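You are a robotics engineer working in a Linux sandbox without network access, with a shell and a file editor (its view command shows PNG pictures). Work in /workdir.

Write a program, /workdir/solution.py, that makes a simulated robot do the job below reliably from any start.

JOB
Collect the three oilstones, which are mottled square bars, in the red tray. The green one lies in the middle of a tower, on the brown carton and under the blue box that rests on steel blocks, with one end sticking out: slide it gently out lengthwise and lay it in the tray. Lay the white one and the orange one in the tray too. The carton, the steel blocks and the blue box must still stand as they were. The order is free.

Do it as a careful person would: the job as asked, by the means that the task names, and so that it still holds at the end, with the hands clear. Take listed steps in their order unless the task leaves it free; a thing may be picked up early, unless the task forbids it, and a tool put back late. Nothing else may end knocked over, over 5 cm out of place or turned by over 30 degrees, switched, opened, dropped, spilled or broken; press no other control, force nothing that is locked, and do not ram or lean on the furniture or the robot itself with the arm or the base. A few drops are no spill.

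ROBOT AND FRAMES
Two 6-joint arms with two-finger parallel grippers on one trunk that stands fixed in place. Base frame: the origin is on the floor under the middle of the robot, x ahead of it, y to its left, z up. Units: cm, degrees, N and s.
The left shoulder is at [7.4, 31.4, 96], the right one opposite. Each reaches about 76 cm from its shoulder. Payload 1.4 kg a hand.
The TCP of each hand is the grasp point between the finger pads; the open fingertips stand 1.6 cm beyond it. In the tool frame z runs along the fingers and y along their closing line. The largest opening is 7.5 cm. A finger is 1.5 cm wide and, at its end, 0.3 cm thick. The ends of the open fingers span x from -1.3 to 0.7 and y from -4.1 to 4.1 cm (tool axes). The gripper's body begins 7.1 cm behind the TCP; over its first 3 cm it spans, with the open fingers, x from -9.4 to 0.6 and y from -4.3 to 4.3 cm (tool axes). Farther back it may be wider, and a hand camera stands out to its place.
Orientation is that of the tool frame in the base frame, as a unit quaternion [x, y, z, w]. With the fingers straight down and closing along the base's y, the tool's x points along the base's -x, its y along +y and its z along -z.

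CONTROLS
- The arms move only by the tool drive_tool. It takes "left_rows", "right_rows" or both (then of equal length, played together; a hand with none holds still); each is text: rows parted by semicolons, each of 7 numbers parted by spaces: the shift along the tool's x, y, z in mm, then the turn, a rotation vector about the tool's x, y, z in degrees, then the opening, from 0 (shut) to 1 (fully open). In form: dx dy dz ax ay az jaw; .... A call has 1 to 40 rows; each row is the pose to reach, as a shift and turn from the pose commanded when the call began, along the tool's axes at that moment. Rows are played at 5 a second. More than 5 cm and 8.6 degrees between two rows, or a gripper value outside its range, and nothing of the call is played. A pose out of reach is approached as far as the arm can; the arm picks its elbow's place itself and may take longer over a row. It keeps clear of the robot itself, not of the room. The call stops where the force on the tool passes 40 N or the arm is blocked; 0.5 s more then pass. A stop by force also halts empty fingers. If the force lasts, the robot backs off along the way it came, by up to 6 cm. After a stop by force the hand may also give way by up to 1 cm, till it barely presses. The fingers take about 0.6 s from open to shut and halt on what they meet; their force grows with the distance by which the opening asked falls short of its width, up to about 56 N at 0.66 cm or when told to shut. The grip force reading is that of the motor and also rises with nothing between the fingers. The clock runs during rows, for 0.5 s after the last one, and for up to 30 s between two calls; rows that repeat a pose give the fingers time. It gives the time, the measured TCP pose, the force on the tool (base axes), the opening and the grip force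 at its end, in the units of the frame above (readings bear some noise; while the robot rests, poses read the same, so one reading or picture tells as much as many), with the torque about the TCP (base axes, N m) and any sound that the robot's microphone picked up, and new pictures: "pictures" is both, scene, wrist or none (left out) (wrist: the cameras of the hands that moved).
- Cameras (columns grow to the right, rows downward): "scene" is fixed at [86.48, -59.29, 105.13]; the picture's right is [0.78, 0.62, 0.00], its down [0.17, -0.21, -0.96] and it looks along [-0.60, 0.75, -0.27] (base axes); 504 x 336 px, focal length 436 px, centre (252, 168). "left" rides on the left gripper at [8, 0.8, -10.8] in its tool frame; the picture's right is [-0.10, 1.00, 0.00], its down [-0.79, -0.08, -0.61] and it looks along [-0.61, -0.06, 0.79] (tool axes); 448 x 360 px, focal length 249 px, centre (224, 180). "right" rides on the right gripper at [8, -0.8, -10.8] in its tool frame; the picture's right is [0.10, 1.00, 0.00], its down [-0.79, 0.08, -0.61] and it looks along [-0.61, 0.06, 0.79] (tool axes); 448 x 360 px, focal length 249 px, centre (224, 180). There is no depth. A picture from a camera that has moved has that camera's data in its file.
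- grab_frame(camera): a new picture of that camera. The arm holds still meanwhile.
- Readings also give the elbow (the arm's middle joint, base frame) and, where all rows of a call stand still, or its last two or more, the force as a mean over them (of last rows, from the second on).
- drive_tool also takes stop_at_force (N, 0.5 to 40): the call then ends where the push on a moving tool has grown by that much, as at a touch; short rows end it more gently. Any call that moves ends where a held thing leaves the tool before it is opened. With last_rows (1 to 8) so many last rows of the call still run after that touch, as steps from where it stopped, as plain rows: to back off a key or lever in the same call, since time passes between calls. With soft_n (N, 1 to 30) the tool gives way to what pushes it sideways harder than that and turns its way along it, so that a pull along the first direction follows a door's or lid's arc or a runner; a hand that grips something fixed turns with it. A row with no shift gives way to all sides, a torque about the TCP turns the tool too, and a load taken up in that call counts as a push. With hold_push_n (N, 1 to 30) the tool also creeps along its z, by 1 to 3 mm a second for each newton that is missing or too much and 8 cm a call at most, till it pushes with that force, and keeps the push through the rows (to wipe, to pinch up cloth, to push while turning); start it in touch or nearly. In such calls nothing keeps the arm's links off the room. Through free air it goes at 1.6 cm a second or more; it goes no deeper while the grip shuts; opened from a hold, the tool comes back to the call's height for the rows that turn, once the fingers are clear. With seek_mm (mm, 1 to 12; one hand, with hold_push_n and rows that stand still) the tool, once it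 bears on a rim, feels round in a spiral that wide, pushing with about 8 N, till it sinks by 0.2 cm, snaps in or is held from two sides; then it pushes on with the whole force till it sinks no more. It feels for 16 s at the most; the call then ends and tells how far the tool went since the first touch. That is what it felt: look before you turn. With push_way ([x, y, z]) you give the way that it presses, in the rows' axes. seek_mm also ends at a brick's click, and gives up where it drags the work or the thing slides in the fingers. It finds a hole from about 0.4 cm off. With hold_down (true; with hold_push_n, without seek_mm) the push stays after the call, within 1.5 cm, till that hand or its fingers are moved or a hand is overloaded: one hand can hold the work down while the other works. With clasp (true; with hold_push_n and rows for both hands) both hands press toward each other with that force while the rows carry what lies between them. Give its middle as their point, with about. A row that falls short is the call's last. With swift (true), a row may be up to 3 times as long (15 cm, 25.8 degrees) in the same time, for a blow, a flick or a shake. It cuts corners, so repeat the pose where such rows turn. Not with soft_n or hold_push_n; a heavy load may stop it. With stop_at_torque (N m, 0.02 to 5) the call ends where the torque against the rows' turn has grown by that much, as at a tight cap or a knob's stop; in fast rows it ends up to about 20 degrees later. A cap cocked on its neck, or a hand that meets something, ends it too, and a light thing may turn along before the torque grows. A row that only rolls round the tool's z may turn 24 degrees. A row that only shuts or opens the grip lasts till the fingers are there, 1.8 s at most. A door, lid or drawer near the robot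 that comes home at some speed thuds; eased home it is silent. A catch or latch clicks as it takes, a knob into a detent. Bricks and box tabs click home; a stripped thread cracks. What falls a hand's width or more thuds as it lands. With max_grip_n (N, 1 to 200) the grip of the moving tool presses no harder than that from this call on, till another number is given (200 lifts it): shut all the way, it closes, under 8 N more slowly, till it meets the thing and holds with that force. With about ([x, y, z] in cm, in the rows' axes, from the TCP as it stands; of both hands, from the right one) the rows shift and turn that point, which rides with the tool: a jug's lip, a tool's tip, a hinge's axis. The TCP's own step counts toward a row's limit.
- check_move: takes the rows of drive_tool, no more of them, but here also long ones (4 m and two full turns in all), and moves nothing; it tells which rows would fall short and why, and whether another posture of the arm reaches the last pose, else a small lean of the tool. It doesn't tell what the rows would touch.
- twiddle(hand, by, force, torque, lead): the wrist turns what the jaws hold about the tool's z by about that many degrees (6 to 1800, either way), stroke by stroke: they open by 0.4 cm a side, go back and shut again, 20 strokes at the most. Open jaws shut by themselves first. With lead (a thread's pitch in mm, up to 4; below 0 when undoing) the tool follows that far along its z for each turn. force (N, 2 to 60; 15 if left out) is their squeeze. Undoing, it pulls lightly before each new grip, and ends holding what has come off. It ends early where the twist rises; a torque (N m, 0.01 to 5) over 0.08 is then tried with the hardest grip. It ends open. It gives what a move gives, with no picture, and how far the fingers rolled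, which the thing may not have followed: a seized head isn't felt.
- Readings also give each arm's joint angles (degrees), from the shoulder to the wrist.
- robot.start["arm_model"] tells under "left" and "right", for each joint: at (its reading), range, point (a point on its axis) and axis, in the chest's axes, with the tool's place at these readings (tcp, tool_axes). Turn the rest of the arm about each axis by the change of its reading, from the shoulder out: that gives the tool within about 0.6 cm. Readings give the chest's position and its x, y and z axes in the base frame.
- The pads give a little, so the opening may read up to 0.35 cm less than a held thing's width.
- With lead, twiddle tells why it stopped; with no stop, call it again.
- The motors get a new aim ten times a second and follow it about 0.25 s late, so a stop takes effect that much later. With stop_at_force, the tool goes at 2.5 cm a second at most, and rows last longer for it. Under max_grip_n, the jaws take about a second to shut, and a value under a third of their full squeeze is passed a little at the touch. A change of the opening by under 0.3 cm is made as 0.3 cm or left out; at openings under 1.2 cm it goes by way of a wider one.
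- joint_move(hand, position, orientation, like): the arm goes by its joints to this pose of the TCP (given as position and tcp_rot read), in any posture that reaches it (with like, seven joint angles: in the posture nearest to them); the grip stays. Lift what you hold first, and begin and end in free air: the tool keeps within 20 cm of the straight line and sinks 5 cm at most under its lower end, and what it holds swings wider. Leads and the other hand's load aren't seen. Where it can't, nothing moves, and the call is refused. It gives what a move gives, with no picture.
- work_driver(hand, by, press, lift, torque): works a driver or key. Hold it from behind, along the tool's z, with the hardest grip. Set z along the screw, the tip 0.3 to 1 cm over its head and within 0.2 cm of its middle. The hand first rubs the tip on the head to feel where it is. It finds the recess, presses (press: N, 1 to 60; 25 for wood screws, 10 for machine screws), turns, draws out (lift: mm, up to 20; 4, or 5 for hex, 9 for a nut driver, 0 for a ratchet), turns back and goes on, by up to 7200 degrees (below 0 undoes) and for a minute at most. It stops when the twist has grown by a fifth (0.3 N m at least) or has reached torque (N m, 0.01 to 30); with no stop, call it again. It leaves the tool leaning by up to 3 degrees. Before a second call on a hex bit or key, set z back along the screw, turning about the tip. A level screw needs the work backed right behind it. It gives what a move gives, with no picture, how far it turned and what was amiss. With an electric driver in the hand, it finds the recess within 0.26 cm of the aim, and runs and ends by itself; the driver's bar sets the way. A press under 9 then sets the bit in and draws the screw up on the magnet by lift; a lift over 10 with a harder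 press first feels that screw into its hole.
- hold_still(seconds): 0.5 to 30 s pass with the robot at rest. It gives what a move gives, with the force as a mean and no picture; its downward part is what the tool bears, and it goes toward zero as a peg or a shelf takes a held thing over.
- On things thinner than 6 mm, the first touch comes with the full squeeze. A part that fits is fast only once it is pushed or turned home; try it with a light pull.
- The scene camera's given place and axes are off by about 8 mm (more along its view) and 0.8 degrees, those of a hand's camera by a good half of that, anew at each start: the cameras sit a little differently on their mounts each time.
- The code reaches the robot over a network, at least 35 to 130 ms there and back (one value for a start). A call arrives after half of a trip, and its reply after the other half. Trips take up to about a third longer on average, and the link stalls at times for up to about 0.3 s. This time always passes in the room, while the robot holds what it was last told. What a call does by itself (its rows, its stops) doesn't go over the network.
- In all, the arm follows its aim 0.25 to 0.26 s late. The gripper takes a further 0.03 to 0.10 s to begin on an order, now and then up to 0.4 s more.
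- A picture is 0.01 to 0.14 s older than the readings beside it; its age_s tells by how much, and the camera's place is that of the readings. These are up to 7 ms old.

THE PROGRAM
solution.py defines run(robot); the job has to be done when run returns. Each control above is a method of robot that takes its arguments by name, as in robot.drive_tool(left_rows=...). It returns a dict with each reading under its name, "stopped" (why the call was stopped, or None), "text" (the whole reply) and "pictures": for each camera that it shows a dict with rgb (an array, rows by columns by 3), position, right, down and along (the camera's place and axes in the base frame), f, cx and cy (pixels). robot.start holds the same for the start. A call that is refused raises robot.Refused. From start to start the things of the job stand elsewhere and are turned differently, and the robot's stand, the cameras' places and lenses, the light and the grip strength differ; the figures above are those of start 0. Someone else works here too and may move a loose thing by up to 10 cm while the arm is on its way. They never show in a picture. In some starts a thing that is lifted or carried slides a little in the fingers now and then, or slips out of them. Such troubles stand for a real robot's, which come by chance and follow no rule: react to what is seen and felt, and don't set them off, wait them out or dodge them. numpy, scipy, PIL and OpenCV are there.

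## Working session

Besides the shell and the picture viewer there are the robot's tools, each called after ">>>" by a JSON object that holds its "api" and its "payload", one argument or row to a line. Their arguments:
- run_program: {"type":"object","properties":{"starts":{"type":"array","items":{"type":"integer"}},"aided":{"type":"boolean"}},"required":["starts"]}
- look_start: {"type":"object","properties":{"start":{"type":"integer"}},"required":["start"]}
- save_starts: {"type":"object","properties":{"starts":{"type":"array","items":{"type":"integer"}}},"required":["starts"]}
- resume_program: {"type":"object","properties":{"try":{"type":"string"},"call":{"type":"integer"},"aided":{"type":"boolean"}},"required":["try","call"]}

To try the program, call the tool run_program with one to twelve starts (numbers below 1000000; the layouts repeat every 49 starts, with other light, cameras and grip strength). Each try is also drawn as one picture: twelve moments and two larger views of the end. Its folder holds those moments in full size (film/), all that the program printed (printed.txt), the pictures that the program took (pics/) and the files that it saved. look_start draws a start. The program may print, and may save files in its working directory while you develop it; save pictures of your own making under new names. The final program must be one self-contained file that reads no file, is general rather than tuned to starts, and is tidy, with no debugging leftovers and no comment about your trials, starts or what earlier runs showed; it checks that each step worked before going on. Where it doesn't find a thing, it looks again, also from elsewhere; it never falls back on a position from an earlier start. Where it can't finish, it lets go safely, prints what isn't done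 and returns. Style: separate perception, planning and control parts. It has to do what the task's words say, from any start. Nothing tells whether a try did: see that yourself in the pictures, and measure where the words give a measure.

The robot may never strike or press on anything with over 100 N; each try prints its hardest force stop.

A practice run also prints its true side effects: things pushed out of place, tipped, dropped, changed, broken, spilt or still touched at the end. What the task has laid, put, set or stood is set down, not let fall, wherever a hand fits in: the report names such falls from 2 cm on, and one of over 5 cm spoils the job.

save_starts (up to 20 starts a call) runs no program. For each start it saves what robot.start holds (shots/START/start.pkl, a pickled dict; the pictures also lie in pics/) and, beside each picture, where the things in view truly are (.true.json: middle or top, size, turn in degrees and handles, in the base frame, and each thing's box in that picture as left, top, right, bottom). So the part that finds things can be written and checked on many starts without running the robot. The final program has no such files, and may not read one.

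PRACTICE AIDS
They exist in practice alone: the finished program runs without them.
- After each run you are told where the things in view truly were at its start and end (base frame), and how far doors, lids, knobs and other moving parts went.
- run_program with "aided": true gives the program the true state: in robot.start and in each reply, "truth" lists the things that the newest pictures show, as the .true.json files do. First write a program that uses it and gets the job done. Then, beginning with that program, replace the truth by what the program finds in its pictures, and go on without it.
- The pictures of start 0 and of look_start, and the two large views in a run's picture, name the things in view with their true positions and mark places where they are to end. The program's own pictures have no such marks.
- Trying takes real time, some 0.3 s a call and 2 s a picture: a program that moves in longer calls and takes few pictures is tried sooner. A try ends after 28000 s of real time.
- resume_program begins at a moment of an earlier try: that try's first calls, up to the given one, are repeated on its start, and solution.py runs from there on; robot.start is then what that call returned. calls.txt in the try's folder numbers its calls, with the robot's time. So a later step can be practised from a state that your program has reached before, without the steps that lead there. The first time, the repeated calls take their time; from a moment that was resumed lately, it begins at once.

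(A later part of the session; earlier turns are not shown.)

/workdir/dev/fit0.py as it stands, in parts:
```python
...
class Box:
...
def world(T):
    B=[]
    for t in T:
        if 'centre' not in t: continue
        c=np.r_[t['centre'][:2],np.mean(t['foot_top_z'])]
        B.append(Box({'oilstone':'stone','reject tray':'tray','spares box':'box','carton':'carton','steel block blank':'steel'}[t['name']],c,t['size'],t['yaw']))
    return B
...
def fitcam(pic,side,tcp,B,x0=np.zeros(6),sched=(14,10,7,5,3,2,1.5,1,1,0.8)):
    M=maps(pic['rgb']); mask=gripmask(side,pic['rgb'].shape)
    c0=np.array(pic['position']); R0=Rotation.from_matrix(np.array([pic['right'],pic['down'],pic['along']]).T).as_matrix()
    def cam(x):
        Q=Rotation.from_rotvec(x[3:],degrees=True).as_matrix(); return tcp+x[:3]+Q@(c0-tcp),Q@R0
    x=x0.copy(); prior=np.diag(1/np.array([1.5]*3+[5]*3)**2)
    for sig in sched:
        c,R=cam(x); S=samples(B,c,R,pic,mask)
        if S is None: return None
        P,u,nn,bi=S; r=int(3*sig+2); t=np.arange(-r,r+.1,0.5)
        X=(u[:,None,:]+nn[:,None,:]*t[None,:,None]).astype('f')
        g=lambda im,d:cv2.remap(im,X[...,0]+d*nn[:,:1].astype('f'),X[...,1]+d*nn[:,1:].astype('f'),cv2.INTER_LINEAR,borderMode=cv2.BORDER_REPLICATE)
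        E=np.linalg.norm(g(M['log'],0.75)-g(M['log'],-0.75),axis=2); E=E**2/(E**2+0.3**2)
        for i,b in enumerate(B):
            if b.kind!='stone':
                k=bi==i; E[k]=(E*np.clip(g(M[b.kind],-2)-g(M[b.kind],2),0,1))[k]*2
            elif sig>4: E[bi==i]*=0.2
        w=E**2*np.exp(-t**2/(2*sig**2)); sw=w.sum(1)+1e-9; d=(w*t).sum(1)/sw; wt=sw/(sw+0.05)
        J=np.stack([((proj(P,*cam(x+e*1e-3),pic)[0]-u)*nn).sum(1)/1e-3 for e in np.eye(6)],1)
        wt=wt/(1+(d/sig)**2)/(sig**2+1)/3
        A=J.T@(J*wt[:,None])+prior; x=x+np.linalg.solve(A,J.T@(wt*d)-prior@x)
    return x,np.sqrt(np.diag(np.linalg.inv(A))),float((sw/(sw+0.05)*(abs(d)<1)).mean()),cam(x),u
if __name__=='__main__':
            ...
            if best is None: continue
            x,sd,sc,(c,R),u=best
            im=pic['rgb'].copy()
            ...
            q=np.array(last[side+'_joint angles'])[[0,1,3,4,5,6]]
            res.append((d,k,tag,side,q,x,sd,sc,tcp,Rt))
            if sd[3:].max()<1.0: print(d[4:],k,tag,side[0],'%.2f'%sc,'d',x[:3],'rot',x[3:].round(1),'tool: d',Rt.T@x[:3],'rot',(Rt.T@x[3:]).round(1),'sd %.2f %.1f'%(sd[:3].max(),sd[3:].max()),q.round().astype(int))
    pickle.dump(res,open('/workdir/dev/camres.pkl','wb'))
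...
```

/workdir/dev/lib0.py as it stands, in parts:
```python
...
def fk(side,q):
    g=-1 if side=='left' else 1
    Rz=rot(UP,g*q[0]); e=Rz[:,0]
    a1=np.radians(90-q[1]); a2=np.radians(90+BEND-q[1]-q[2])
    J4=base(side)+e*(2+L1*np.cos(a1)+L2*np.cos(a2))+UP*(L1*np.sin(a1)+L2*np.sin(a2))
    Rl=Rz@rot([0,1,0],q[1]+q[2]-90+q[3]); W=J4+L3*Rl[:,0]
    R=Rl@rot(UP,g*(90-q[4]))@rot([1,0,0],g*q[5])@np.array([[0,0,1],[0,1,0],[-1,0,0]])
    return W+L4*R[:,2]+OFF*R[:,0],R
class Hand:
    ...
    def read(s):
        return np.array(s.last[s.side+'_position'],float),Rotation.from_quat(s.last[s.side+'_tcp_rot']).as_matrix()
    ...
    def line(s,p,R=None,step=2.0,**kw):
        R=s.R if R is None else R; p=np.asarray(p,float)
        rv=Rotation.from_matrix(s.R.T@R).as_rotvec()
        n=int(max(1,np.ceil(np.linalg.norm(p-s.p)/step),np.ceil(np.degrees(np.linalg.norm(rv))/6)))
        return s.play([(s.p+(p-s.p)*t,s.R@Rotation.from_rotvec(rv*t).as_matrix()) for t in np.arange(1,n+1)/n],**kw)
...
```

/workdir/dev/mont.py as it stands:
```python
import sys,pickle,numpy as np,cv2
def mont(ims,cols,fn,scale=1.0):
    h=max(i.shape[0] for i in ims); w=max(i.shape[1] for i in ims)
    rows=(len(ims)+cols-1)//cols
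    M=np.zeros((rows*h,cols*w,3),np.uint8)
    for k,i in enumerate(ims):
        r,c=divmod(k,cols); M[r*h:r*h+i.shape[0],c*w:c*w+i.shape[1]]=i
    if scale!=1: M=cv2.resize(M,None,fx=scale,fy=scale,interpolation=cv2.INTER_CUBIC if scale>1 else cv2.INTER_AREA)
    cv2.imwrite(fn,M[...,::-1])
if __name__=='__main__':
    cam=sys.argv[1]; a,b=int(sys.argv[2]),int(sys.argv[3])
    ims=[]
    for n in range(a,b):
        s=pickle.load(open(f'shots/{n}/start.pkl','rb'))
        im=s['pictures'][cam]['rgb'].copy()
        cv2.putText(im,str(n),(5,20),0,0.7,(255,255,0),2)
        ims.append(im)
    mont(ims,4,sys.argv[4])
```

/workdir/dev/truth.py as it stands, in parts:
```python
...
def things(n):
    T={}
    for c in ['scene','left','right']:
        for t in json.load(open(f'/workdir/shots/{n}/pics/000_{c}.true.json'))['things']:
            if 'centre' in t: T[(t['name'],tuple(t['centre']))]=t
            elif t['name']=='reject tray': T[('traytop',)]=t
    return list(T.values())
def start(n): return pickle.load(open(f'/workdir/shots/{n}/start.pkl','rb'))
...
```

View /workdir/dev/v.png

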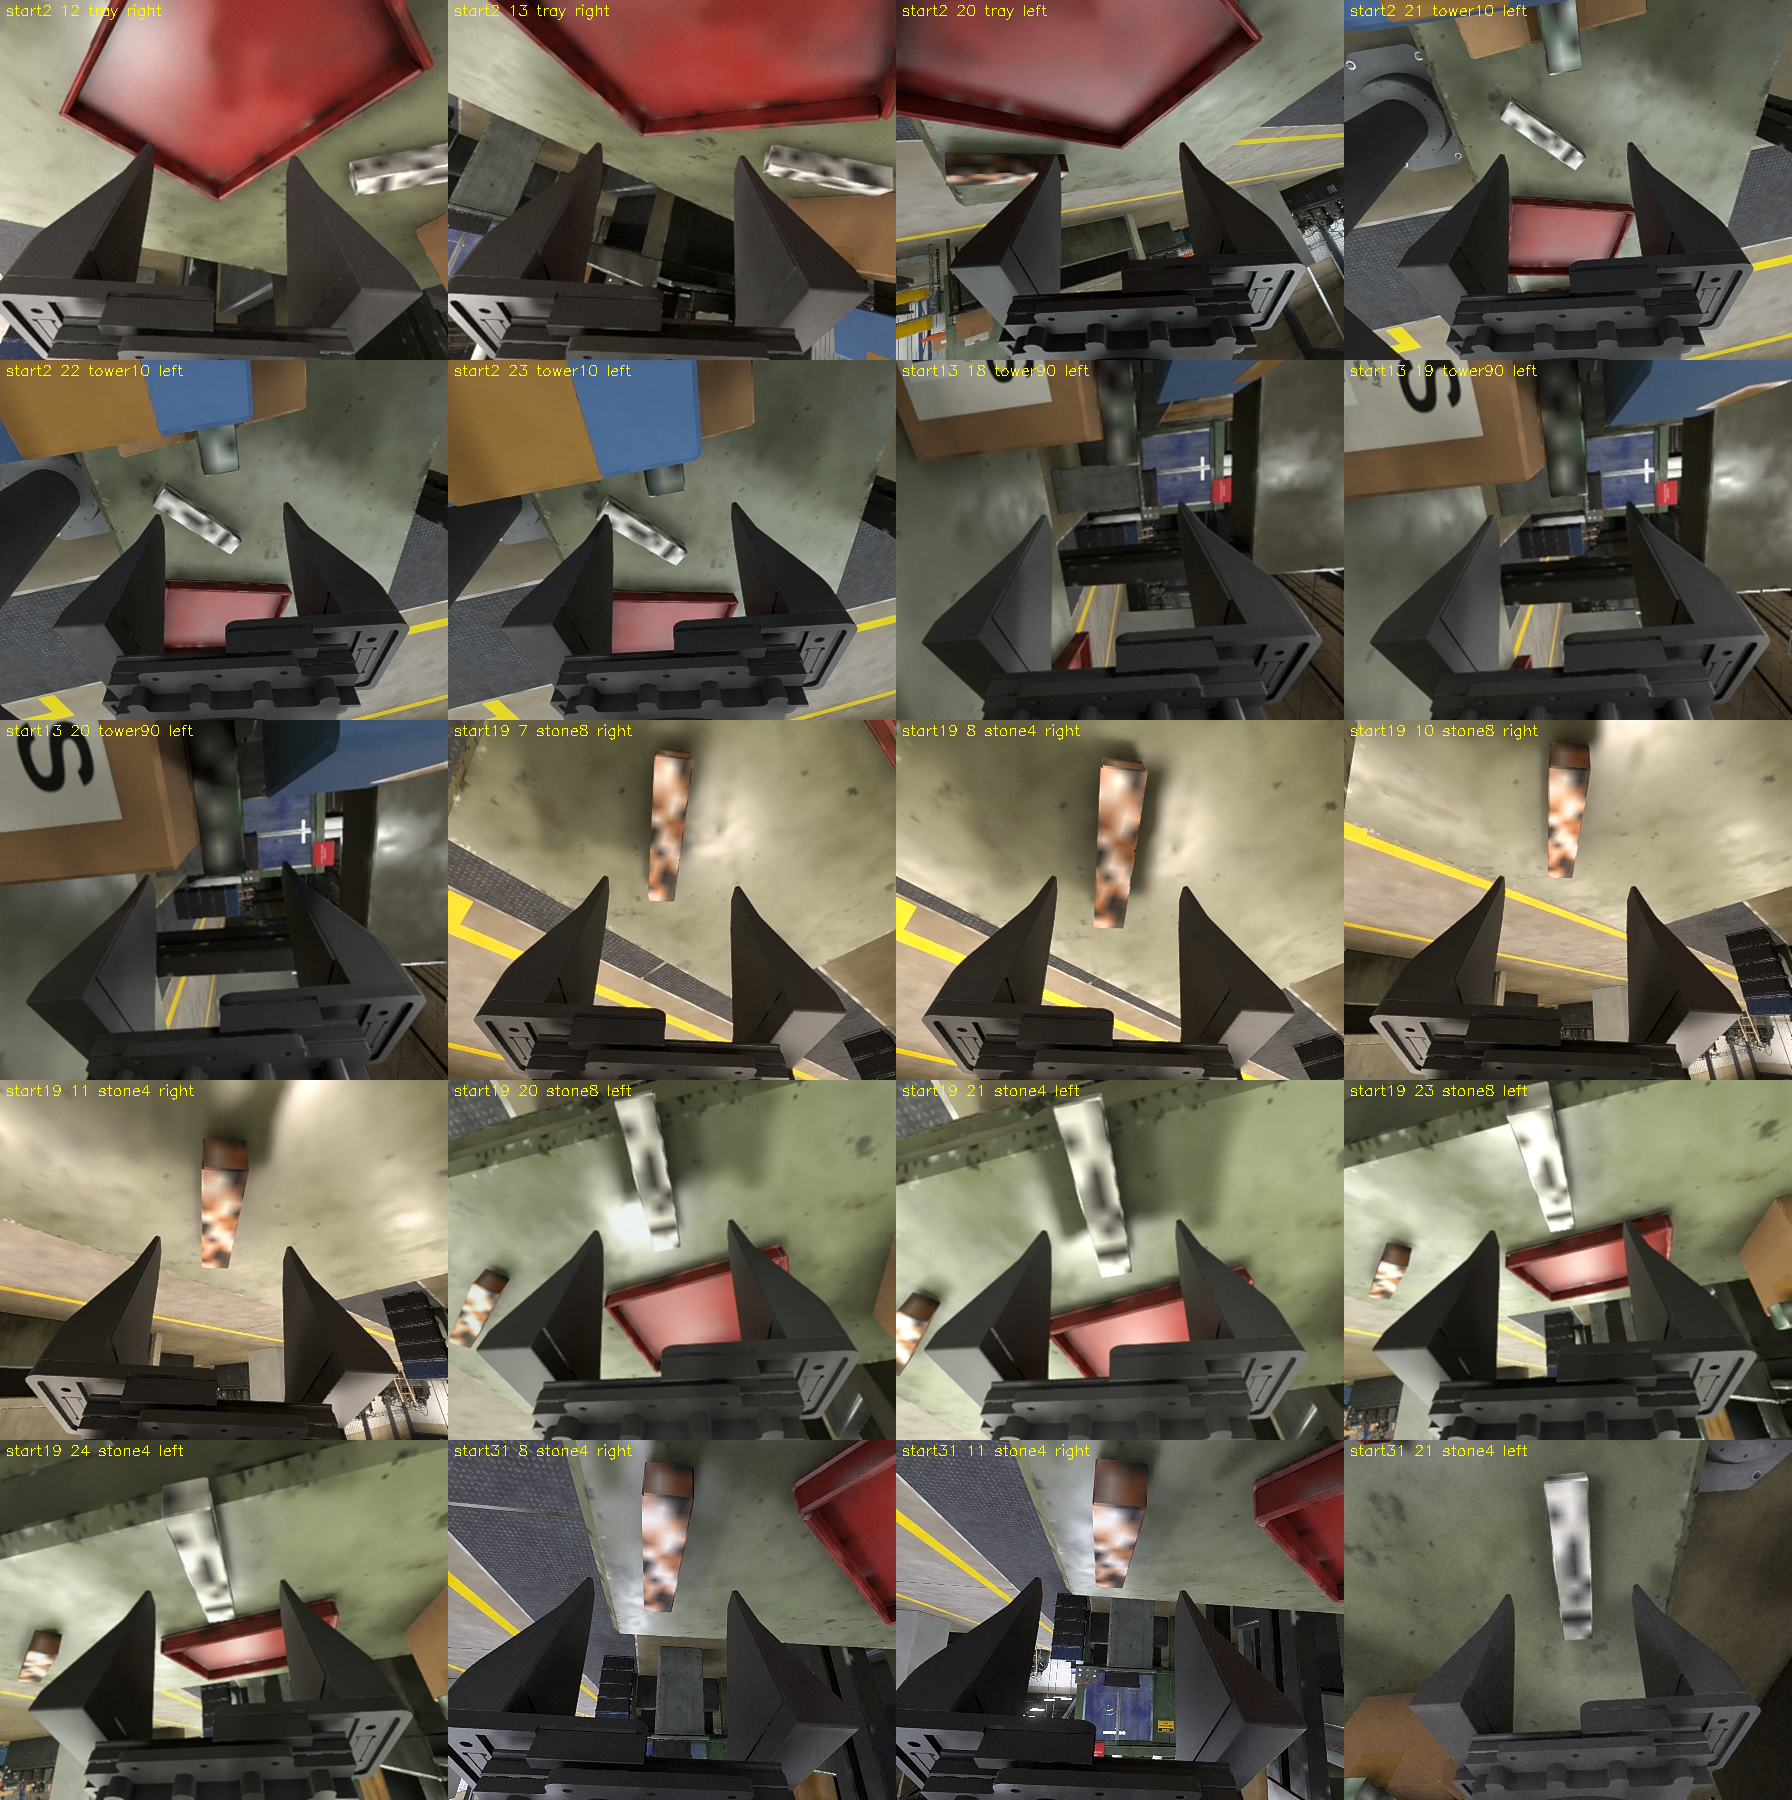

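```bash
cd /workdir; sed -i "s/if b.kind!='stone':/if b.kind in M:/" dev/fit0.py; python3 dev/fit0.py 006_start2 006_start19
```

```text
start2 2 over r 0.78 d [-0.39  0.26 -0.1 ] rot [-1.8 -3.8  0.6] tool: d [0.19 0.44 0.01] rot [ 3.2 -2.2 -1.8] sd 0.39 1.0 [ 28  -1 109  50  90  -7]
start2 4 over r 0.94 d [ 0.6   0.44 -0.07] rot [-2.4 -2.   0.8] tool: d [-0.59  0.4   0.22] rot [ 2.3 -1.8 -1.4] sd 0.55 0.9 [22 29 55 85 89 19]
start2 5 over r 0.94 d [ 0.02  0.18 -0.31] rot [-2.6 -2.9  1. ] tool: d [0.13 0.06 0.33] rot [-0.7 -3.6 -1.8] sd 0.37 0.9 [34 24 82 62 89 86]
start2 11 stone4 r 0.60 d [ 0.91 -0.29 -0.13] rot [-2.9 -1.4 -1.5] tool: d [-0.8  -0.13  0.52] rot [ 3.  -1.9  0.2] sd 0.23 0.9 [ 10  34 113   9  98  18]
start2 12 tray r 0.93 d [ 0.52  0.38 -0.15] rot [-2.6 -2.   0.8] tool: d [-0.56  0.21  0.26] rot [ 2.9 -1.1 -1.4] sd 0.10 0.5 [26 50 73 46 90 10]
start2 13 tray r 0.92 d [0.16 0.57 0.31] rot [-2.3 -2.3 -0.2] tool: d [-0.59  0.32 -0.01] rot [ 2.7 -0.4 -1.6] sd 0.37 0.8 [ 28  33 110   1  91 -11]
start2 14 over l 0.94 d [-0.51 -0.29  1.03] rot [-1.2 -1.2 -2. ] tool: d [ 0.45  0.29 -1.06] rot [1.6 0.7 1.9] sd 0.14 0.4 [ 8 43 48 84 90 76]
start2 16 over l 0.85 d [-0.84 -0.14  0.77] rot [-1.2 -1.5 -2. ] tool: d [ 0.47  0.44 -0.95] rot [1.8 1.3 1.8] sd 0.37 0.7 [ 19 -12 120  52  87  89]
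start2 17 over l 0.88 d [-1.28  0.46  0.63] rot [-0.6 -2.1 -2.4] tool: d [ 0.85 -0.47 -1.14] rot [ 0.3 -2.   2.5] sd 0.43 0.7 [39  1 96 56 90 -2]
start2 18 over l 0.78 d [-1.03 -0.38  0.99] rot [-0.3 -1.3 -2.4] tool: d [ 0.77  0.28 -1.22] rot [1.4 0.5 2.3] sd 0.30 0.5 [15  3 95 60 87 76]
start2 19 over l 0.97 d [-0.51  0.57  1.71] rot [-0.3 -1.  -1.8] tool: d [ 0.03  0.21 -1.86] rot [-0.6 -0.9  1.7] sd 0.57 1.0 [ 46   9  95  47  93 -60]
start2 20 tray l 0.95 d [-0.91  0.54  0.85] rot [ 0.4 -2.2 -1.1] tool: d [ 0.24 -0.34 -1.29] rot [-1.3 -1.   2. ] sd 0.29 0.7 [ 46  52  75  17  91 -19]
start2 21 tower10 l 0.90 d [-0.09 -0.34  0.99] rot [-0.1 -0.5 -2.3] tool: d [-0.24  0.08 -1.02] rot [-0.7 -0.5  2.2] sd 0.14 0.5 [ 27  37  74  63  99 -63]
start2 22 tower10 l 0.74 d [ 0.11 -0.16  0.71] rot [-0.9 -0.4 -2. ] tool: d [-0.1   0.23 -0.69] rot [-0.6 -1.2  1.8] sd 0.13 0.2 [ 24  36  81  56  99 -66]
start2 23 tower10 l 0.70 d [ 0.1  -0.16  0.76] rot [-0.7 -0.6 -2.3] tool: d [-0.09  0.24 -0.74] rot [-0.8 -1.1  2.1] sd 0.13 0.4 [ 23  37  84  52  99 -67]
start19 0 over r 0.90 d [-0.09 -0.64  0.86] rot [ 0.4 -1.1 -0.3] tool: d [ 0.56 -0.22 -0.89] rot [ 1.1 -0.2  0.3] sd 0.45 0.7 [ 20  28  62  69  92 -72]
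start19 2 over r 0.89 d [-1.39  0.34 -0.08] rot [ 0.5 -1.3 -0.3] tool: d [ 1.25  0.58 -0.38] rot [-0.2 -1.4  0. ] sd 0.29 0.5 [34  1 94 55 88 25]
start19 12 tray r 0.94 d [-0.57 -0.79 -0.12] rot [ 0.7 -1.2 -0.1] tool: d [ 0.89  0.   -0.42] rot [ 0.6 -1.2  0.1] sd 0.32 0.8 [ 32  64  52  29  91 -25]
start19 13 over l 0.85 d [-0.62  0.66 -0.27] rot [ 3.2 -0.4 -2. ] tool: d [ 0.04  0.94 -0.11] rot [-1.6 -1.4  3.1] sd 0.28 0.5 [15  8 89 58 87 58]
start19 14 over l 0.84 d [-0.23  0.82 -0.39] rot [ 3.4 -1.7 -2.4] tool: d [0.17 0.91 0.1 ] rot [-2.3 -1.4  3.6] sd 0.22 0.4 [34 12 94 52 88 43]
start19 15 over l 0.93 d [-1.08  0.18 -0.19] rot [ 3.2 -0.6 -2.8] tool: d [ 0.03  1.1  -0.09] rot [-0.3 -2.4  3.6] sd 0.43 0.8 [ 21  25  66  74  88 100]
start19 16 over l 0.75 d [-0.41 -0.21  1.08] rot [ 4.  -0.6 -2.1] tool: d [-0.34 -0.08 -1.12] rot [-1.4  2.4  3.6] sd 0.22 0.4 [ 20  22  84  48  92 -46]
start19 17 over l 0.84 d [-0.48  0.5  -0.19] rot [ 2.9  0.1 -2.4] tool: d [ 0.11  0.71 -0.05] rot [-1.7 -0.7  3.3] sd 0.20 0.4 [11 15 80 63 88 48]
start19 18 over l 0.84 d [-0.41  0.25  0.89] rot [ 3.3 -0.6 -2.4] tool: d [ 0.21  0.07 -0.99] rot [-2.3  1.   3.3] sd 0.32 0.5 [ 17  31  57  74  90 -16]
start19 19 stone14 l 0.81 d [ 0.5   0.91 -0.07] rot [ 2.5 -0.7 -3.5] tool: d [-0.43  0.94  0.07] rot [-2.6 -0.5  3.5] sd 0.22 0.9 [39 57 47 76 90 35]
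start19 20 stone8 l 0.80 d [0.61 0.97 0.19] rot [ 2.3  0.1 -3.4] tool: d [-0.54  1.01 -0.19] rot [-2.3  0.3  3.4] sd 0.18 0.8 [39 58 56 65 90 35]
start19 21 stone4 l 0.88 d [0.69 1.   0.63] rot [ 2.6  2.3 -4.8] tool: d [-0.63  1.04 -0.63] rot [-2.3  2.5  4.8] sd 0.13 0.9 [39 62 58 59 90 35]
start19 22 stone14 l 0.86 d [ 0.16  1.25 -0.16] rot [ 3.3 -1.5 -2.8] tool: d [0.   1.26 0.17] rot [-2.  -1.3  3.9] sd 0.15 0.4 [ 47  31  93  38 106  40]
start19 23 stone8 l 0.89 d [0.44 1.25 0.16] rot [ 3.2 -1.  -2.7] tool: d [-0.38  1.28 -0.01] rot [-1.8 -0.8  3.9] sd 0.11 0.3 [ 47  36  99  26 106  40]
start19 24 stone4 l 0.89 d [0.51 1.26 0.18] rot [ 3.2 -0.9 -2.7] tool: d [-0.46  1.29  0.01] rot [-1.8 -0.6  3.8] sd 0.09 0.3 [ 47  40 101  20 106  40]
start19 25 tray l 0.99 d [-0.01  0.73  0.07] rot [ 3.8 -0.8 -1.5] tool: d [ 0.07  0.67 -0.27] rot [-2.3  0.5  3.4] sd 0.25 0.6 [28 62 55 27 89 15]
```

```bash
cd /workdir; python3 - <<'E'
import re
s=open('dev/fit0.py').read()
s=s.replace("return x,np.sqrt(np.diag(np.linalg.inv(A))),float((sw/(sw+0.05)*(abs(d)<1)).mean()),cam(x),u","return x,np.sqrt(np.diag(np.linalg.inv(A))),float((sw/(sw+0.05)*(abs(d)<1)).mean()),cam(x),u,A-prior,A@x")
s=s.replace("x,sd,sc,(c,R),u=best","x,sd,sc,(c,R),u,A,b=best").replace("res.append((d,k,tag,side,q,x,sd,sc,tcp,Rt))","res.append((d,k,tag,side,q,x,sd,sc,tcp,Rt,A,b))").replace("if sd[3:].max()<1.0: print","if 0: print")
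open('dev/fit0.py','w').write(s)
E
python3 dev/fit0.py 006_start2 006_start19 006_start31 006_start13
cat > dev/errmodel.py <<'E'
import sys; sys.path.insert(0,'/workdir/dev')
from lib0 import *
np.set_printoptions(precision=2,suppress=True,linewidth=170)
res=pickle.load(open('/workdir/dev/camres.pkl','rb'))
def jac(side,q):
    p,R=fk(side,q); J=np.zeros((6,6))
    for i in range(6):
        p2,R2=fk(side,q+np.eye(6)[i]*.01); J[:3,i]=(p2-p)/.01; J[3:,i]=Rotation.from_matrix(R2@R.T).as_rotvec(degrees=True)/.01
    return J
def design(name,side,q,Rt):
    J=jac(side,q); T=np.zeros((6,6)); T[:3,:3]=Rt; T[3:,3:]=Rt
    g=J[2]*57.3/50  # gravity lever
    if name=='tool': return T,np.r_[[1]*3,[4]*3]
    if name=='tool+base': return np.c_[T,np.eye(6)],np.r_[[1]*3,[4]*3,[1]*3,[1]*3]
    if name=='joint+mount': return np.c_[J,T],np.r_[[3]*6,[.5]*3,[.5]*3]
    if name=='joint+tool': return np.c_[J,T],np.r_[[3]*6,[1]*3,[3]*3]
    if name=='joint+tool+base': return np.c_[J,T,np.eye(6)[:,:3]],np.r_[[3]*6,[1]*3,[3]*3,[1]*3]
    if name=='joint+mount+sag': return np.c_[J,T,(J*g)[:,1:5]],np.r_[[3]*6,[.5]*3,[.5]*3,[3]*4]
for d in sorted({r[0] for r in res}):
  for side in ('right','left'):
    rr=[r for r in res if r[0]==d and r[3]==side and r[7]>0.68 and r[6][3:].max()<2.5]
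    print(d,side,len(rr))
    for name in ('tool','tool+base','joint+mount','joint+tool','joint+tool+base','joint+mount+sag'):
        H=0;g=0;D=[]
        for r in rr:
            M,sd=design(name,side,r[4],r[9]); A=r[10]+np.eye(6)*1e-3; x=np.linalg.solve(A,r[11])
            W=np.linalg.inv(np.linalg.inv(A)+np.diag([.1**2]*3+[.2**2]*3)); H=H+M.T@W@M; g=g+M.T@W@x; D.append((M,W,x))
        th=np.linalg.solve(H+np.diag(1/sd**2),g)
        chi=[(x-M@th)@W@(x-M@th)/6 for M,W,x in D]
        print('   %-16s chi %.2f med %.2f'%(name,np.mean(chi),np.median(chi)),th if 'mount' in name else '')
E
python3 dev/errmodel.py
```

```text
006_start13 right 12
   tool             chi 2.65 med 1.92 
   tool+base        chi 1.97 med 1.86 
   joint+mount      chi 1.61 med 1.36 [-0.79 -1.34  1.41 -0.5  -1.93 -2.49  0.41  0.42  0.13  0.94 -0.95 -0.11]
   joint+tool       chi 1.55 med 1.19 
   joint+tool+base  chi 1.52 med 1.14 
   joint+mount+sag  chi 1.50 med 1.33 [-0.65 -3.21  2.21 -0.73 -1.84 -2.38  0.16  0.37  0.32  0.97 -0.93 -0.1  -1.15 -0.49  0.85  3.27]
006_start13 left 9
   tool             chi 16.62 med 16.08 
   tool+base        chi 3.66 med 3.10 
   joint+mount      chi 1.38 med 0.94 [-0.3   1.15 -1.98  3.54  0.    0.05 -0.46  0.5   0.56 -0.75  0.5  -0.04]
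   joint+tool       chi 1.37 med 1.07 
   joint+tool+base  chi 0.99 med 0.94 
   joint+mount+sag  chi 1.29 med 1.00 [-0.21  0.96 -0.79  3.14  0.15  0.18 -0.49  0.49  0.7  -0.73  0.46 -0.04  0.23  1.31 -2.36  1.3 ]
006_start19 right 10
   tool             chi 2.16 med 1.57 
   tool+base        chi 1.12 med 1.25 
   joint+mount      chi 1.06 med 0.94 [-0.45 -0.81  1.91 -1.97 -0.76  0.04  0.7   0.15 -0.62  0.36 -0.21 -0.01]
   joint+tool       chi 1.06 med 0.89 
   joint+tool+base  chi 0.91 med 0.78 
   joint+mount+sag  chi 0.91 med 0.67 [-0.34 -2.19  2.65 -1.94 -0.68  0.14  0.64  0.21 -0.4   0.47 -0.17 -0.01 -1.    0.58  0.02  1.2 ]
006_start19 left 13
   tool             chi 5.58 med 3.04 
   tool+base        chi 2.94 med 3.22 
   joint+mount      chi 1.76 med 1.40 [ 0.64 -0.17  0.48  0.56  2.02 -2.92 -0.64  0.49 -0.19  0.15  0.31  0.05]
   joint+tool       chi 1.75 med 1.42 
   joint+tool+base  chi 1.39 med 0.97 
   joint+mount+sag  chi 1.65 med 1.32 [ 0.61 -1.1   1.14  0.52  2.01 -2.95 -0.71  0.43 -0.09  0.1   0.27  0.05 -0.72  0.63 -0.54  2.13]
006_start2 right 13
   tool             chi 5.19 med 2.63 
   tool+base        chi 1.18 med 0.91 
   joint+mount      chi 1.12 med 1.04 [ 1.08 -0.05  0.11 -0.73  2.7  -0.37 -0.24  0.15  0.12 -0.06 -0.43 -0.02]
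   joint+tool       chi 1.12 med 1.01 
   joint+tool+base  chi 0.91 med 0.83 
   joint+mount+sag  chi 0.94 med 0.83 [ 1.01 -2.66  1.69 -0.86  2.65 -0.43 -0.4   0.25  0.51  0.03 -0.33 -0.03 -1.89  1.2  -1.4   1.78]
006_start2 left 10
   tool             chi 6.17 med 5.66 
   tool+base        chi 1.53 med 1.08 
   joint+mount      chi 1.69 med 1.03 [ 0.02 -0.7   1.52 -1.86 -0.9  -1.84  0.32  0.17 -1.23  0.05  0.11  0.04]
   joint+tool       chi 1.68 med 1.07 
   joint+tool+base  chi 1.31 med 0.58 
   joint+mount+sag  chi 1.37 med 0.70 [ 0.08 -2.66  3.33 -1.88 -0.85 -1.88  0.27  0.23 -0.86  0.12  0.3   0.04 -1.46  2.45 -2.48 -0.93]
006_start31 right 12
   tool             chi 5.34 med 3.48 
   tool+base        chi 1.57 med 1.43 
   joint+mount      chi 1.35 med 1.35 [-0.3  -0.45  0.06 -0.43 -1.42 -0.78 -0.31  0.68  0.19  0.2  -0.96 -0.07]
   joint+tool       chi 1.34 med 1.29 
   joint+tool+base  chi 0.96 med 1.15 
   joint+mount+sag  chi 1.32 med 1.31 [-0.33 -1.52  0.15 -0.43 -1.45 -0.8  -0.36  0.71  0.3   0.21 -0.89 -0.07 -0.77 -0.57  1.09  0.06]
006_start31 left 5
   tool             chi 1.24 med 1.07 
   tool+base        chi 0.35 med 0.36 
   joint+mount      chi 0.35 med 0.33 [-0.39 -1.39  0.08  1.48 -0.33  0.97  0.35 -0.13 -0.13 -0.14  0.06 -0.02]
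   joint+tool       chi 0.35 med 0.31 
   joint+tool+base  chi 0.28 med 0.27 
   joint+mount+sag  chi 0.34 med 0.31 [-0.37 -1.16  0.65  1.6  -0.33  0.97  0.31 -0.11 -0.11 -0.15  0.01 -0.02  0.33  0.86  0.46  0.87]
```

```bash
cd /workdir
python3 - <<'E'
import sys; sys.path.insert(0,'/workdir/dev')
from mont import *
import pickle
ims=[]
log,_=pickle.load(open('/workdir/runs/006_start19/log.pkl','rb'))
for k in (11,20):
    im=log[k][3]['rgb'][120:360]; im=(255*(im/255.)**0.6).astype('u1'); S=3
    im=cv2.resize(im,None,fx=S,fy=S,interpolation=cv2.INTER_CUBIC)
    for u in range(0,448,20): cv2.line(im,(u*S+1,0),(u*S+1,8),(255,0,0)); cv2.putText(im,str(u),(u*S-8,20),0,0.35,(255,0,0))
    for v in range(120,360,20): cv2.line(im,(0,(v-120)*S+1),(8,(v-120)*S+1),(255,0,0)); cv2.putText(im,str(v),(10,(v-120)*S+4),0,0.35,(255,0,0))
    ims.append(im)
mont(ims,1,'/workdir/dev/v.png')
E
```

```text
(no output)
```

View /workdir/dev/v.png

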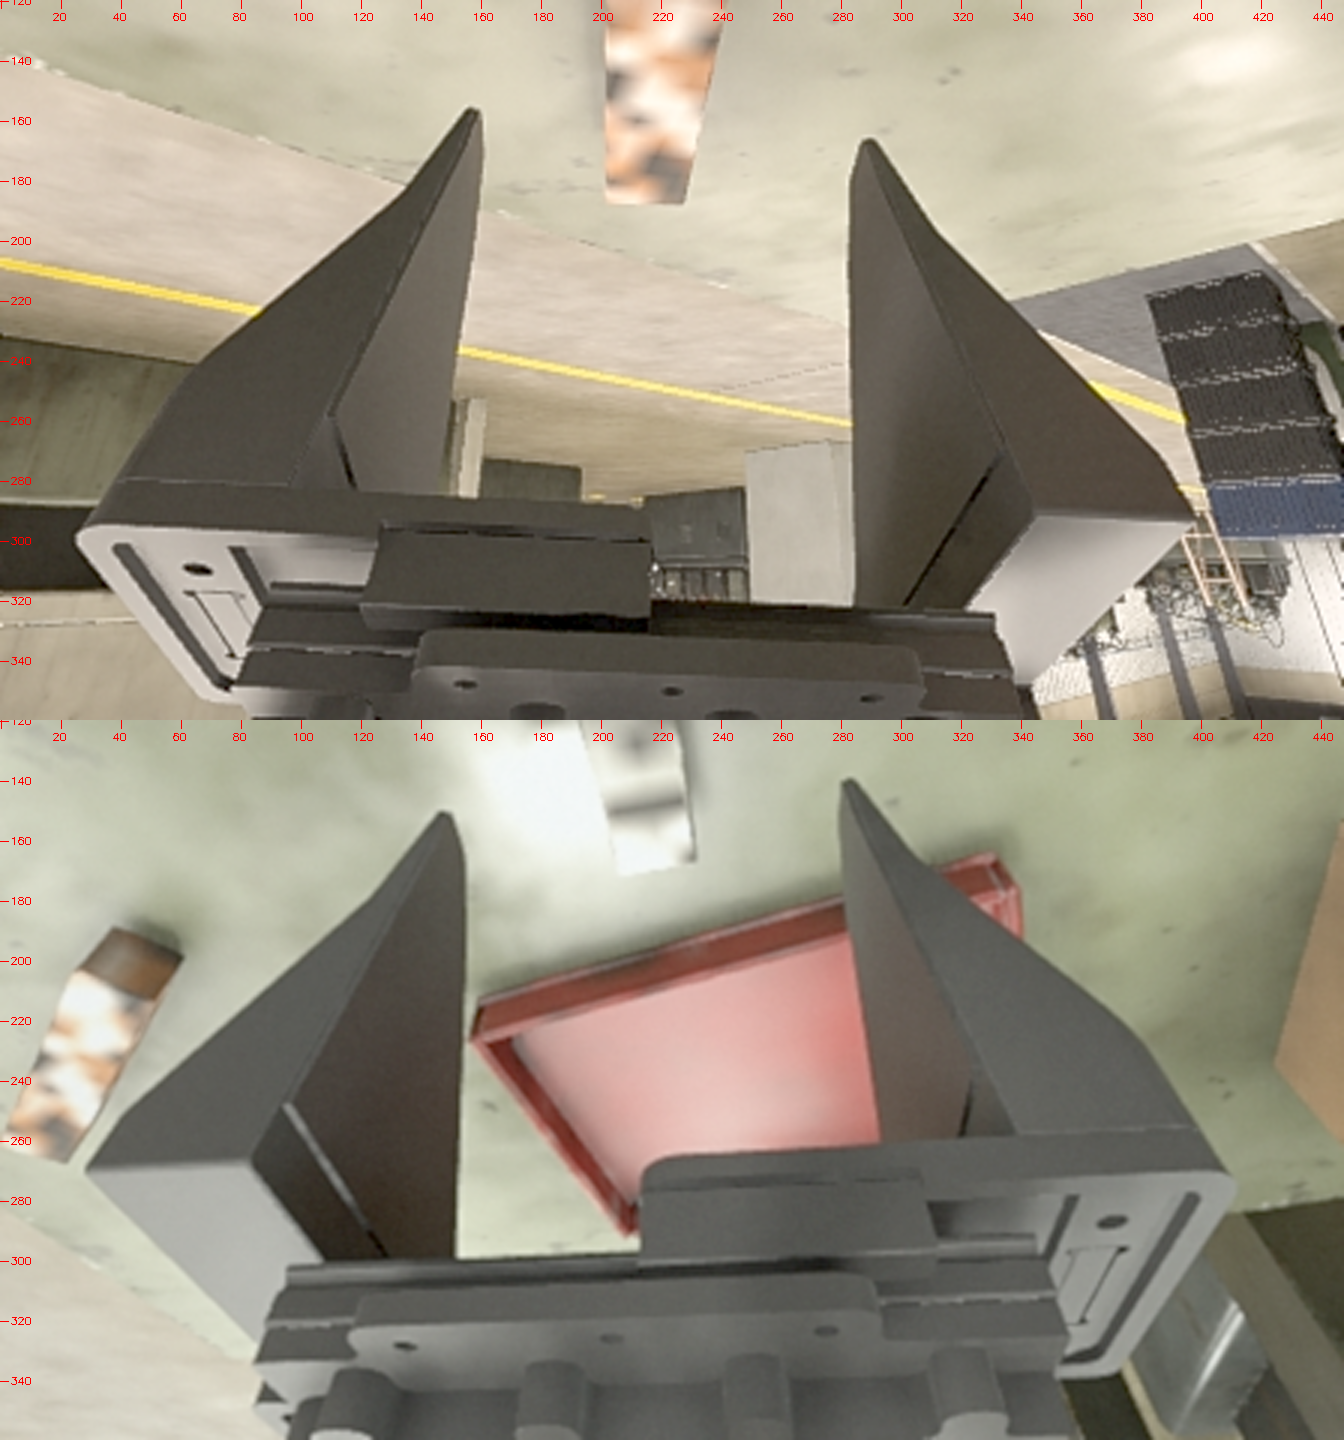

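```bash
cd /workdir; cat > dev/fingerfit.py <<'E'
import sys; sys.path.insert(0,'/workdir/dev')
from lib0 import *; from truth import *; import cv2
np.set_printoptions(precision=2,suppress=True,linewidth=170)
V0=np.array([[-4.6,0,-3.0],[-0.7,0,1.5],[0.45,0.0,1.6],[0.45,0.25,1.6],[0.6,0.75,-1.5],[0.6,2.15,-4.7]])
D=[]
for n in range(60):
    s=start(n)
    for side in ('left','right'):
        pic=s['pictures'][side]; p=np.array(s[side+'_position']);R=Rotation.from_quat(s[side+'_tcp_rot']).as_matrix()
        C=Rotation.from_matrix(np.array([pic['right'],pic['down'],pic['along']]).T).as_matrix()
        D.append((side,R.T@(pic['position']-p),R.T@C,np.log(cv2.GaussianBlur(pic['rgb'].astype('f'),(0,0),0.6).mean(2)+8),pic['f'],pic['rgb']))
for sd in('left','right'): print(sd,np.mean([d[1] for d in D if d[0]==sd],0),np.std([d[1] for d in D if d[0]==sd],0),Rotation.from_matrix([d[2] for d in D if d[0]==sd]).mean().as_matrix().T.round(4).tolist())
N=[14,4,1,10,14]
def pts(V):
    P=[];Dd=[]
    for sg in(1,-1):
        W=V*[1,sg,1]+[0,sg*3.75,0]
        for i,n in enumerate(N):
            t=((np.arange(n)+.5)/n)[:,None]; P.append(W[i]+(W[i+1]-W[i])*t); Dd.append(np.tile((W[i+1]-W[i])*sg,(n,1)))
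    return np.vstack(P),np.vstack(Dd)
def pr(P,d,x):
    q=(P-d[1]-x[:3])@(Rotation.from_rotvec(x[3:],degrees=True).as_matrix()@d[2]); return q[:,:2]/q[:,2:]*d[4]+[224-.5,180-.5]
def meas(V,d,x,sig):
    P,T=pts(V); u=pr(P,d,x); e=pr(P+T*1e-3,d,x)-u; e/=np.linalg.norm(e,axis=1)[:,None]; nn=np.c_[e[:,1],-e[:,0]]
    t=np.arange(-3*sig-2,3*sig+2,.25); X=(u[:,None]+nn[:,None]*t[None,:,None]).astype('f'); nf=nn.astype('f')
    g=lambda k:np.exp(cv2.remap(d[3],X[...,0]+k*nf[:,:1],X[...,1]+k*nf[:,1:],cv2.INTER_LINEAR))
    a,b=g(.75),g(-.75); E=np.clip((a-b)/(g(3)+g(-3))*2,0,0.8)
    w=E**3*np.exp(-t**2/2/sig**2); sw=w.sum(1)+1e-9
    return u,nn,(w*t).sum(1)/sw,sw/(sw+0.05)
PR=np.diag(1/np.array([.45]*3+[.5]*3)**2)
def jac(V,d,x,nn):
    P,_=pts(V); u=pr(P,d,x); return np.stack([((pr(P,d,x+e*1e-3)-u)*nn).sum(1)/1e-3 for e in np.eye(6)],1)
V=V0.copy(); X=np.zeros((len(D),6))
for it in range(6):
    H=np.diag(1/np.array([[1,.1,1],[.5,.03,.3],[.3,.03,.3],[.3,.1,.3],[.2,.5,1],[.2,.5,1]]).ravel()**2); g=-H@(V-V0).ravel(); sc=[]
    for k,d in enumerate(D):
        x=X[k]
        for sig in ((12,10,8,6,4,3,2,1.5,1) if it<2 else (2,1,1)):
            u,nn,r,w=meas(V,d,x,sig); w=w/(1+(r/sig)**2)/sig**2; J=jac(V,d,x,nn); A=J.T@(J*w[:,None])+PR
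            x=x+np.linalg.solve(A,J.T@(w*r)-PR@x)
        X[k]=x; u,nn,r,w=meas(V,d,x,1.2); sc.append((w*(abs(r)<.7)).mean())
        if sc[-1]<0.4: continue
        w=w/(1+r**2); J=jac(V,d,x,nn); K=np.stack([((pr(pts(V+e.reshape(-1,3)*1e-3)[0],d,x)-u)*nn).sum(1)/1e-3 for e in np.eye(V.size)],1)
        A=J.T@(J*w[:,None])+PR; B=J.T@(K*w[:,None]); H+=K.T@(K*w[:,None])-B.T@np.linalg.solve(A,B); g+=K.T@(w*r)-B.T@np.linalg.solve(A,J.T@(w*r)-PR@x)
    V=V+np.linalg.solve(H,g).reshape(-1,3); print(it,np.percentile(sc,[0,10,50,90]),X.mean(0),X.std(0))
print(V.round(2).tolist(),np.sqrt(np.diag(np.linalg.inv(H))).reshape(-1,3))
from mont import mont
ims=[]
for k in np.argsort(sc)[[0,1,2,60]]:
    im=cv2.resize(D[k][5][120:300,60:400],None,fx=2,fy=2,interpolation=cv2.INTER_CUBIC)
    for p in pr(pts(V)[0],D[k],X[k]): cv2.circle(im,(int((p[0]-60+.5)*2),int((p[1]-120+.5)*2)),0,(255,255,0),-1)
    ims.append(im)
mont(ims,2,'/workdir/dev/v.png')
E
python3 dev/fingerfit.py
```

```text
left [  8.     0.79 -10.76] [0.08 0.06 0.06] [[-0.0977, 0.9952, -0.0001], [-0.7871, -0.0773, -0.612], [-0.6091, -0.0598, 0.7909]]
right [  7.97  -0.75 -10.78] [0.13 0.11 0.08] [[0.0972, 0.9953, -0.0001], [-0.787, 0.0768, -0.6122], [-0.6093, 0.0596, 0.7907]]
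0 [0.11 0.35 0.6  0.74] [ 0.05  0.07 -0.13  0.06 -0.12 -0.23] [0.45 0.28 0.55 0.21 0.19 0.2 ]
1 [0.19 0.39 0.71 0.84] [ 0.08  0.1  -0.14  0.02 -0.02 -0.11] [0.48 0.3  0.59 0.2  0.2  0.15]
2 [0.2  0.41 0.72 0.86] [ 0.04  0.11 -0.05 -0.   -0.01 -0.04] [0.48 0.3  0.6  0.21 0.19 0.15]
3 [0.22 0.41 0.73 0.86] [ 0.02  0.11 -0.02 -0.01 -0.   -0.01] [0.47 0.3  0.59 0.21 0.19 0.15]
4 [0.21 0.4  0.73 0.86] [ 0.02  0.1  -0.02 -0.01 -0.   -0.01] [0.47 0.3  0.58 0.21 0.18 0.15]
5 [0.21 0.4  0.73 0.86] [ 0.03  0.1  -0.02 -0.02 -0.   -0.  ] [0.46 0.3  0.58 0.21 0.18 0.15]
[[-4.43, 0.11, -2.7], [-0.77, -0.06, 1.55], [0.51, -0.02, 1.74], [0.63, 0.18, 1.46], [0.63, 0.65, -1.13], [0.65, 2.13, -4.72]] [[0.63 0.04 0.74]
 [0.06 0.02 0.08]
 [0.12 0.02 0.09]
 [0.06 0.05 0.24]
 [0.06 0.03 0.08]
 [0.08 0.32 0.78]]
```

```bash
cd /workdir
cat > dev/colstat.py <<'E'
import sys; sys.path.insert(0,'/workdir/dev')
from fit0 import *; from truth import *
np.set_printoptions(precision=2,suppress=True,linewidth=170)
out={}
def add(k,v): out.setdefault(k,[]).append(v)
for n in range(60):
    s=start(n); pic=s['pictures']['scene']; T=things(n); B=world(T)
    L=np.log(cv2.GaussianBlur(pic['rgb'].astype('f'),(0,0),0.7)+8); F=np.dstack([L[...,0]-L[...,1],L[...,1]-L[...,2],L.mean(2)])
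    J=json.load(open(f'/workdir/shots/{n}/pics/000_scene.true.json'))['things']
    for t in J:
        if 'box' not in t or 'centre' not in t: continue
        l,tp,r,b=t['box']; w,h=r-l,b-tp; k=t['name']
        if k=='oilstone': k='green' if t['centre'][2]>80 else 'white' if t['centre'][1]>-6 else 'orange'
        p=F[tp+h//3:b-h//3+1,l+w//3:r-w//3+1].reshape(-1,3); add(k,np.median(p,0))
        if k=='orange': add('bench',np.median(F[max(tp-8,0):b+8,max(l-8,0):r+8][[0,1,-1,-2]].reshape(-1,3),0))
for k,v in out.items(): print('%-18s'%k,len(v),*np.percentile(v,[0,10,50,90,100],axis=0).T)
for d in ('006_start2','006_start19'):
    log,st=pickle.load(open(f'/workdir/runs/{d}/log.pkl','rb'))
    for side in ('left','right'):
        a=[];b=[]
        for tag,sd,last,pic,T in log:
            if sd!=side: continue
            p=np.array(last[side+'_position']);R=Rotation.from_quat(last[side+'_tcp_rot']).as_matrix(); a.append(R.T@(pic['position']-p))
            b.append(fk(side,np.array(last[side+'_joint angles'])[[0,1,3,4,5,6]])[0]-p)
        print(d,side,np.mean(a,0),np.std(a,0),np.mean(b,0),np.std(b,0))
E
python3 dev/colstat.py
```

```text
green              60 [-0.1  -0.07 -0.03  0.01  0.07] [0.05 0.08 0.12 0.19 0.24] [4.12 4.23 4.5  4.78 4.85]
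white              60 [-0.03 -0.01  0.03  0.07  0.16] [0.   0.03 0.07 0.12 0.21] [4.51 4.86 5.09 5.26 5.43]
orange             60 [0.03 0.1  0.18 0.24 0.38] [0.07 0.1  0.16 0.22 0.3 ] [4.51 4.74 5.01 5.33 5.52]
bench              60 [-0.07 -0.05 -0.    0.05  0.14] [0.08 0.16 0.22 0.29 0.34] [4.08 4.69 4.92 5.09 5.21]
spares box         60 [-0.36 -0.32 -0.27 -0.11  0.3 ] [-0.33 -0.31 -0.26 -0.17  0.47] [4.34 4.51 4.66 4.8  4.93]
steel block blank  196 [-0.27 -0.08  0.09  0.19  0.34] [-0.28 -0.07  0.12  0.23  0.38] [2.9  3.11 3.59 3.97 4.88]
reject tray        47 [0.2  0.36 0.64 0.83 0.98] [-0.04  0.01  0.06  0.13  0.18] [4.38 4.59 4.8  5.18 5.29]
carton             51 [0.19 0.23 0.28 0.31 0.4 ] [0.32 0.33 0.39 0.44 0.45] [4.37 4.51 4.67 4.81 4.97]
006_start2 left [  8.02   0.77 -10.8 ] [0.05 0.06 0.02] [-0.01  0.01 -0.01] [0.02 0.03 0.02]
006_start2 right [  7.91  -0.65 -10.75] [0.07 0.09 0.03] [ 0.   -0.   -0.01] [0.02 0.03 0.02]
006_start19 left [  8.01   0.86 -10.77] [0.04 0.03 0.03] [-0.   -0.01 -0.01] [0.02 0.02 0.02]
006_start19 right [  7.92  -0.7  -10.76] [0.11 0.12 0.05] [0.01 0.   0.01] [0.03 0.02 0.02]
```

```bash
cd /workdir; python3 - <<'E'
import sys; sys.path.insert(0,'/workdir/dev')
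from fit0 import *; from truth import *
np.set_printoptions(precision=2,suppress=True,linewidth=170)
log,st=pickle.load(open(f'/workdir/runs/006_start19/log.pkl','rb'))
for tag,side,last,pic,T in log[:22]:
    p=np.array(last[side+'_position']);R=Rotation.from_quat(last[side+'_tcp_rot']).as_matrix()
    g=1 if side=='left' else -1
    M=Rotation.from_matrix(np.array([[-0.0975*g, 0.9952, 0], [-0.787, -0.077*g, -0.612], [-0.6092, -0.0597*g, 0.7908]]).T).as_matrix()
    C=Rotation.from_matrix(np.array([pic['right'],pic['down'],pic['along']]).T).as_matrix()
    R2=C@M.T; p2=pic['position']-R2@[8,.8*g,-10.8]
    print(tag,side[0],p2-p,Rotation.from_matrix(R2@R.T).as_rotvec(degrees=True),np.array(last[side+'_joint angles']).round())
E
```

```text
over r [ 0.11  0.18 -0.02] [-0.05  0.01  0.08] [ 20.  28.   0.  62.  69.  92. -72.]
over r [ 0.16  0.12 -0.01] [-0.    0.03  0.06] [43. 15.  0. 83. 70. 89. 96.]
over r [0.2  0.16 0.02] [ 0.05  0.09 -0.01] [34.  1.  0. 94. 55. 88. 25.]
over r [0.07 0.19 0.  ] [-0.01  0.13  0.19] [ 34.  12.   0.  81.  78.  90. -47.]
over r [0.12 0.19 0.  ] [0.02 0.01 0.18] [ 30.  28.   0.  60.  63.  91. -24.]
over r [ 0.1   0.13 -0.  ] [-0.08  0.1  -0.04] [ 15.  23.   0.  81.  53.  92. -37.]
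stone14 r [ 0.14  0.15 -0.01] [-0.05  0.06  0.07] [ 2. 47.  0. 65. 68. 90. 54.]
stone8 r [ 0.16  0.16 -0.  ] [ 0.   -0.04  0.08] [ 2. 51.  0. 71. 58. 90. 54.]
stone4 r [ 0.12  0.12 -0.  ] [-0.01  0.06  0.06] [ 3. 54.  0. 73. 52. 90. 54.]
stone14 r [0.15 0.16 0.01] [-0.01 -0.04  0.2 ] [ 14.  33.   0.  90.  48. 112.  64.]
stone8 r [0.16 0.15 0.01] [ 0.04 -0.05  0.03] [ 14.  37.   0.  96.  36. 112.  64.]
stone4 r [0.14 0.14 0.02] [-0.05 -0.03 -0.01] [ 14.  41.   0.  98.  30. 112.  64.]
tray r [0.12 0.21 0.  ] [ 0.02 -0.11  0.16] [ 32.  64.   0.  52.  29.  91. -25.]
over l [-0.01  0.09 -0.04] [-0.04 -0.04  0.06] [15.  8.  0. 89. 58. 87. 58.]
over l [-0.01  0.07  0.01] [-0.06  0.02  0.13] [34. 12.  0. 94. 52. 88. 43.]
over l [ 0.01  0.09 -0.02] [ 0.01 -0.02  0.04] [ 21.  25.   0.  66.  74.  88. 100.]
over l [-0.02  0.05 -0.02] [ 0.01  0.06 -0.01] [ 20.  22.   0.  84.  48.  92. -46.]
over l [-0.01  0.11 -0.03] [ 0.02 -0.04  0.03] [11. 15.  0. 80. 63. 88. 48.]
over l [-0.02  0.07 -0.03] [-0.1  -0.05  0.06] [ 17.  31.   0.  57.  74.  90. -16.]
stone14 l [-0.03  0.09 -0.07] [-0.03 -0.   -0.04] [39. 57.  0. 47. 76. 90. 35.]
stone8 l [-0.06  0.07 -0.11] [0.1  0.17 0.14] [39. 58.  0. 56. 65. 90. 35.]
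stone4 l [-0.01  0.09 -0.03] [0.03 0.09 0.06] [39. 62.  0. 58. 59. 90. 35.]
```

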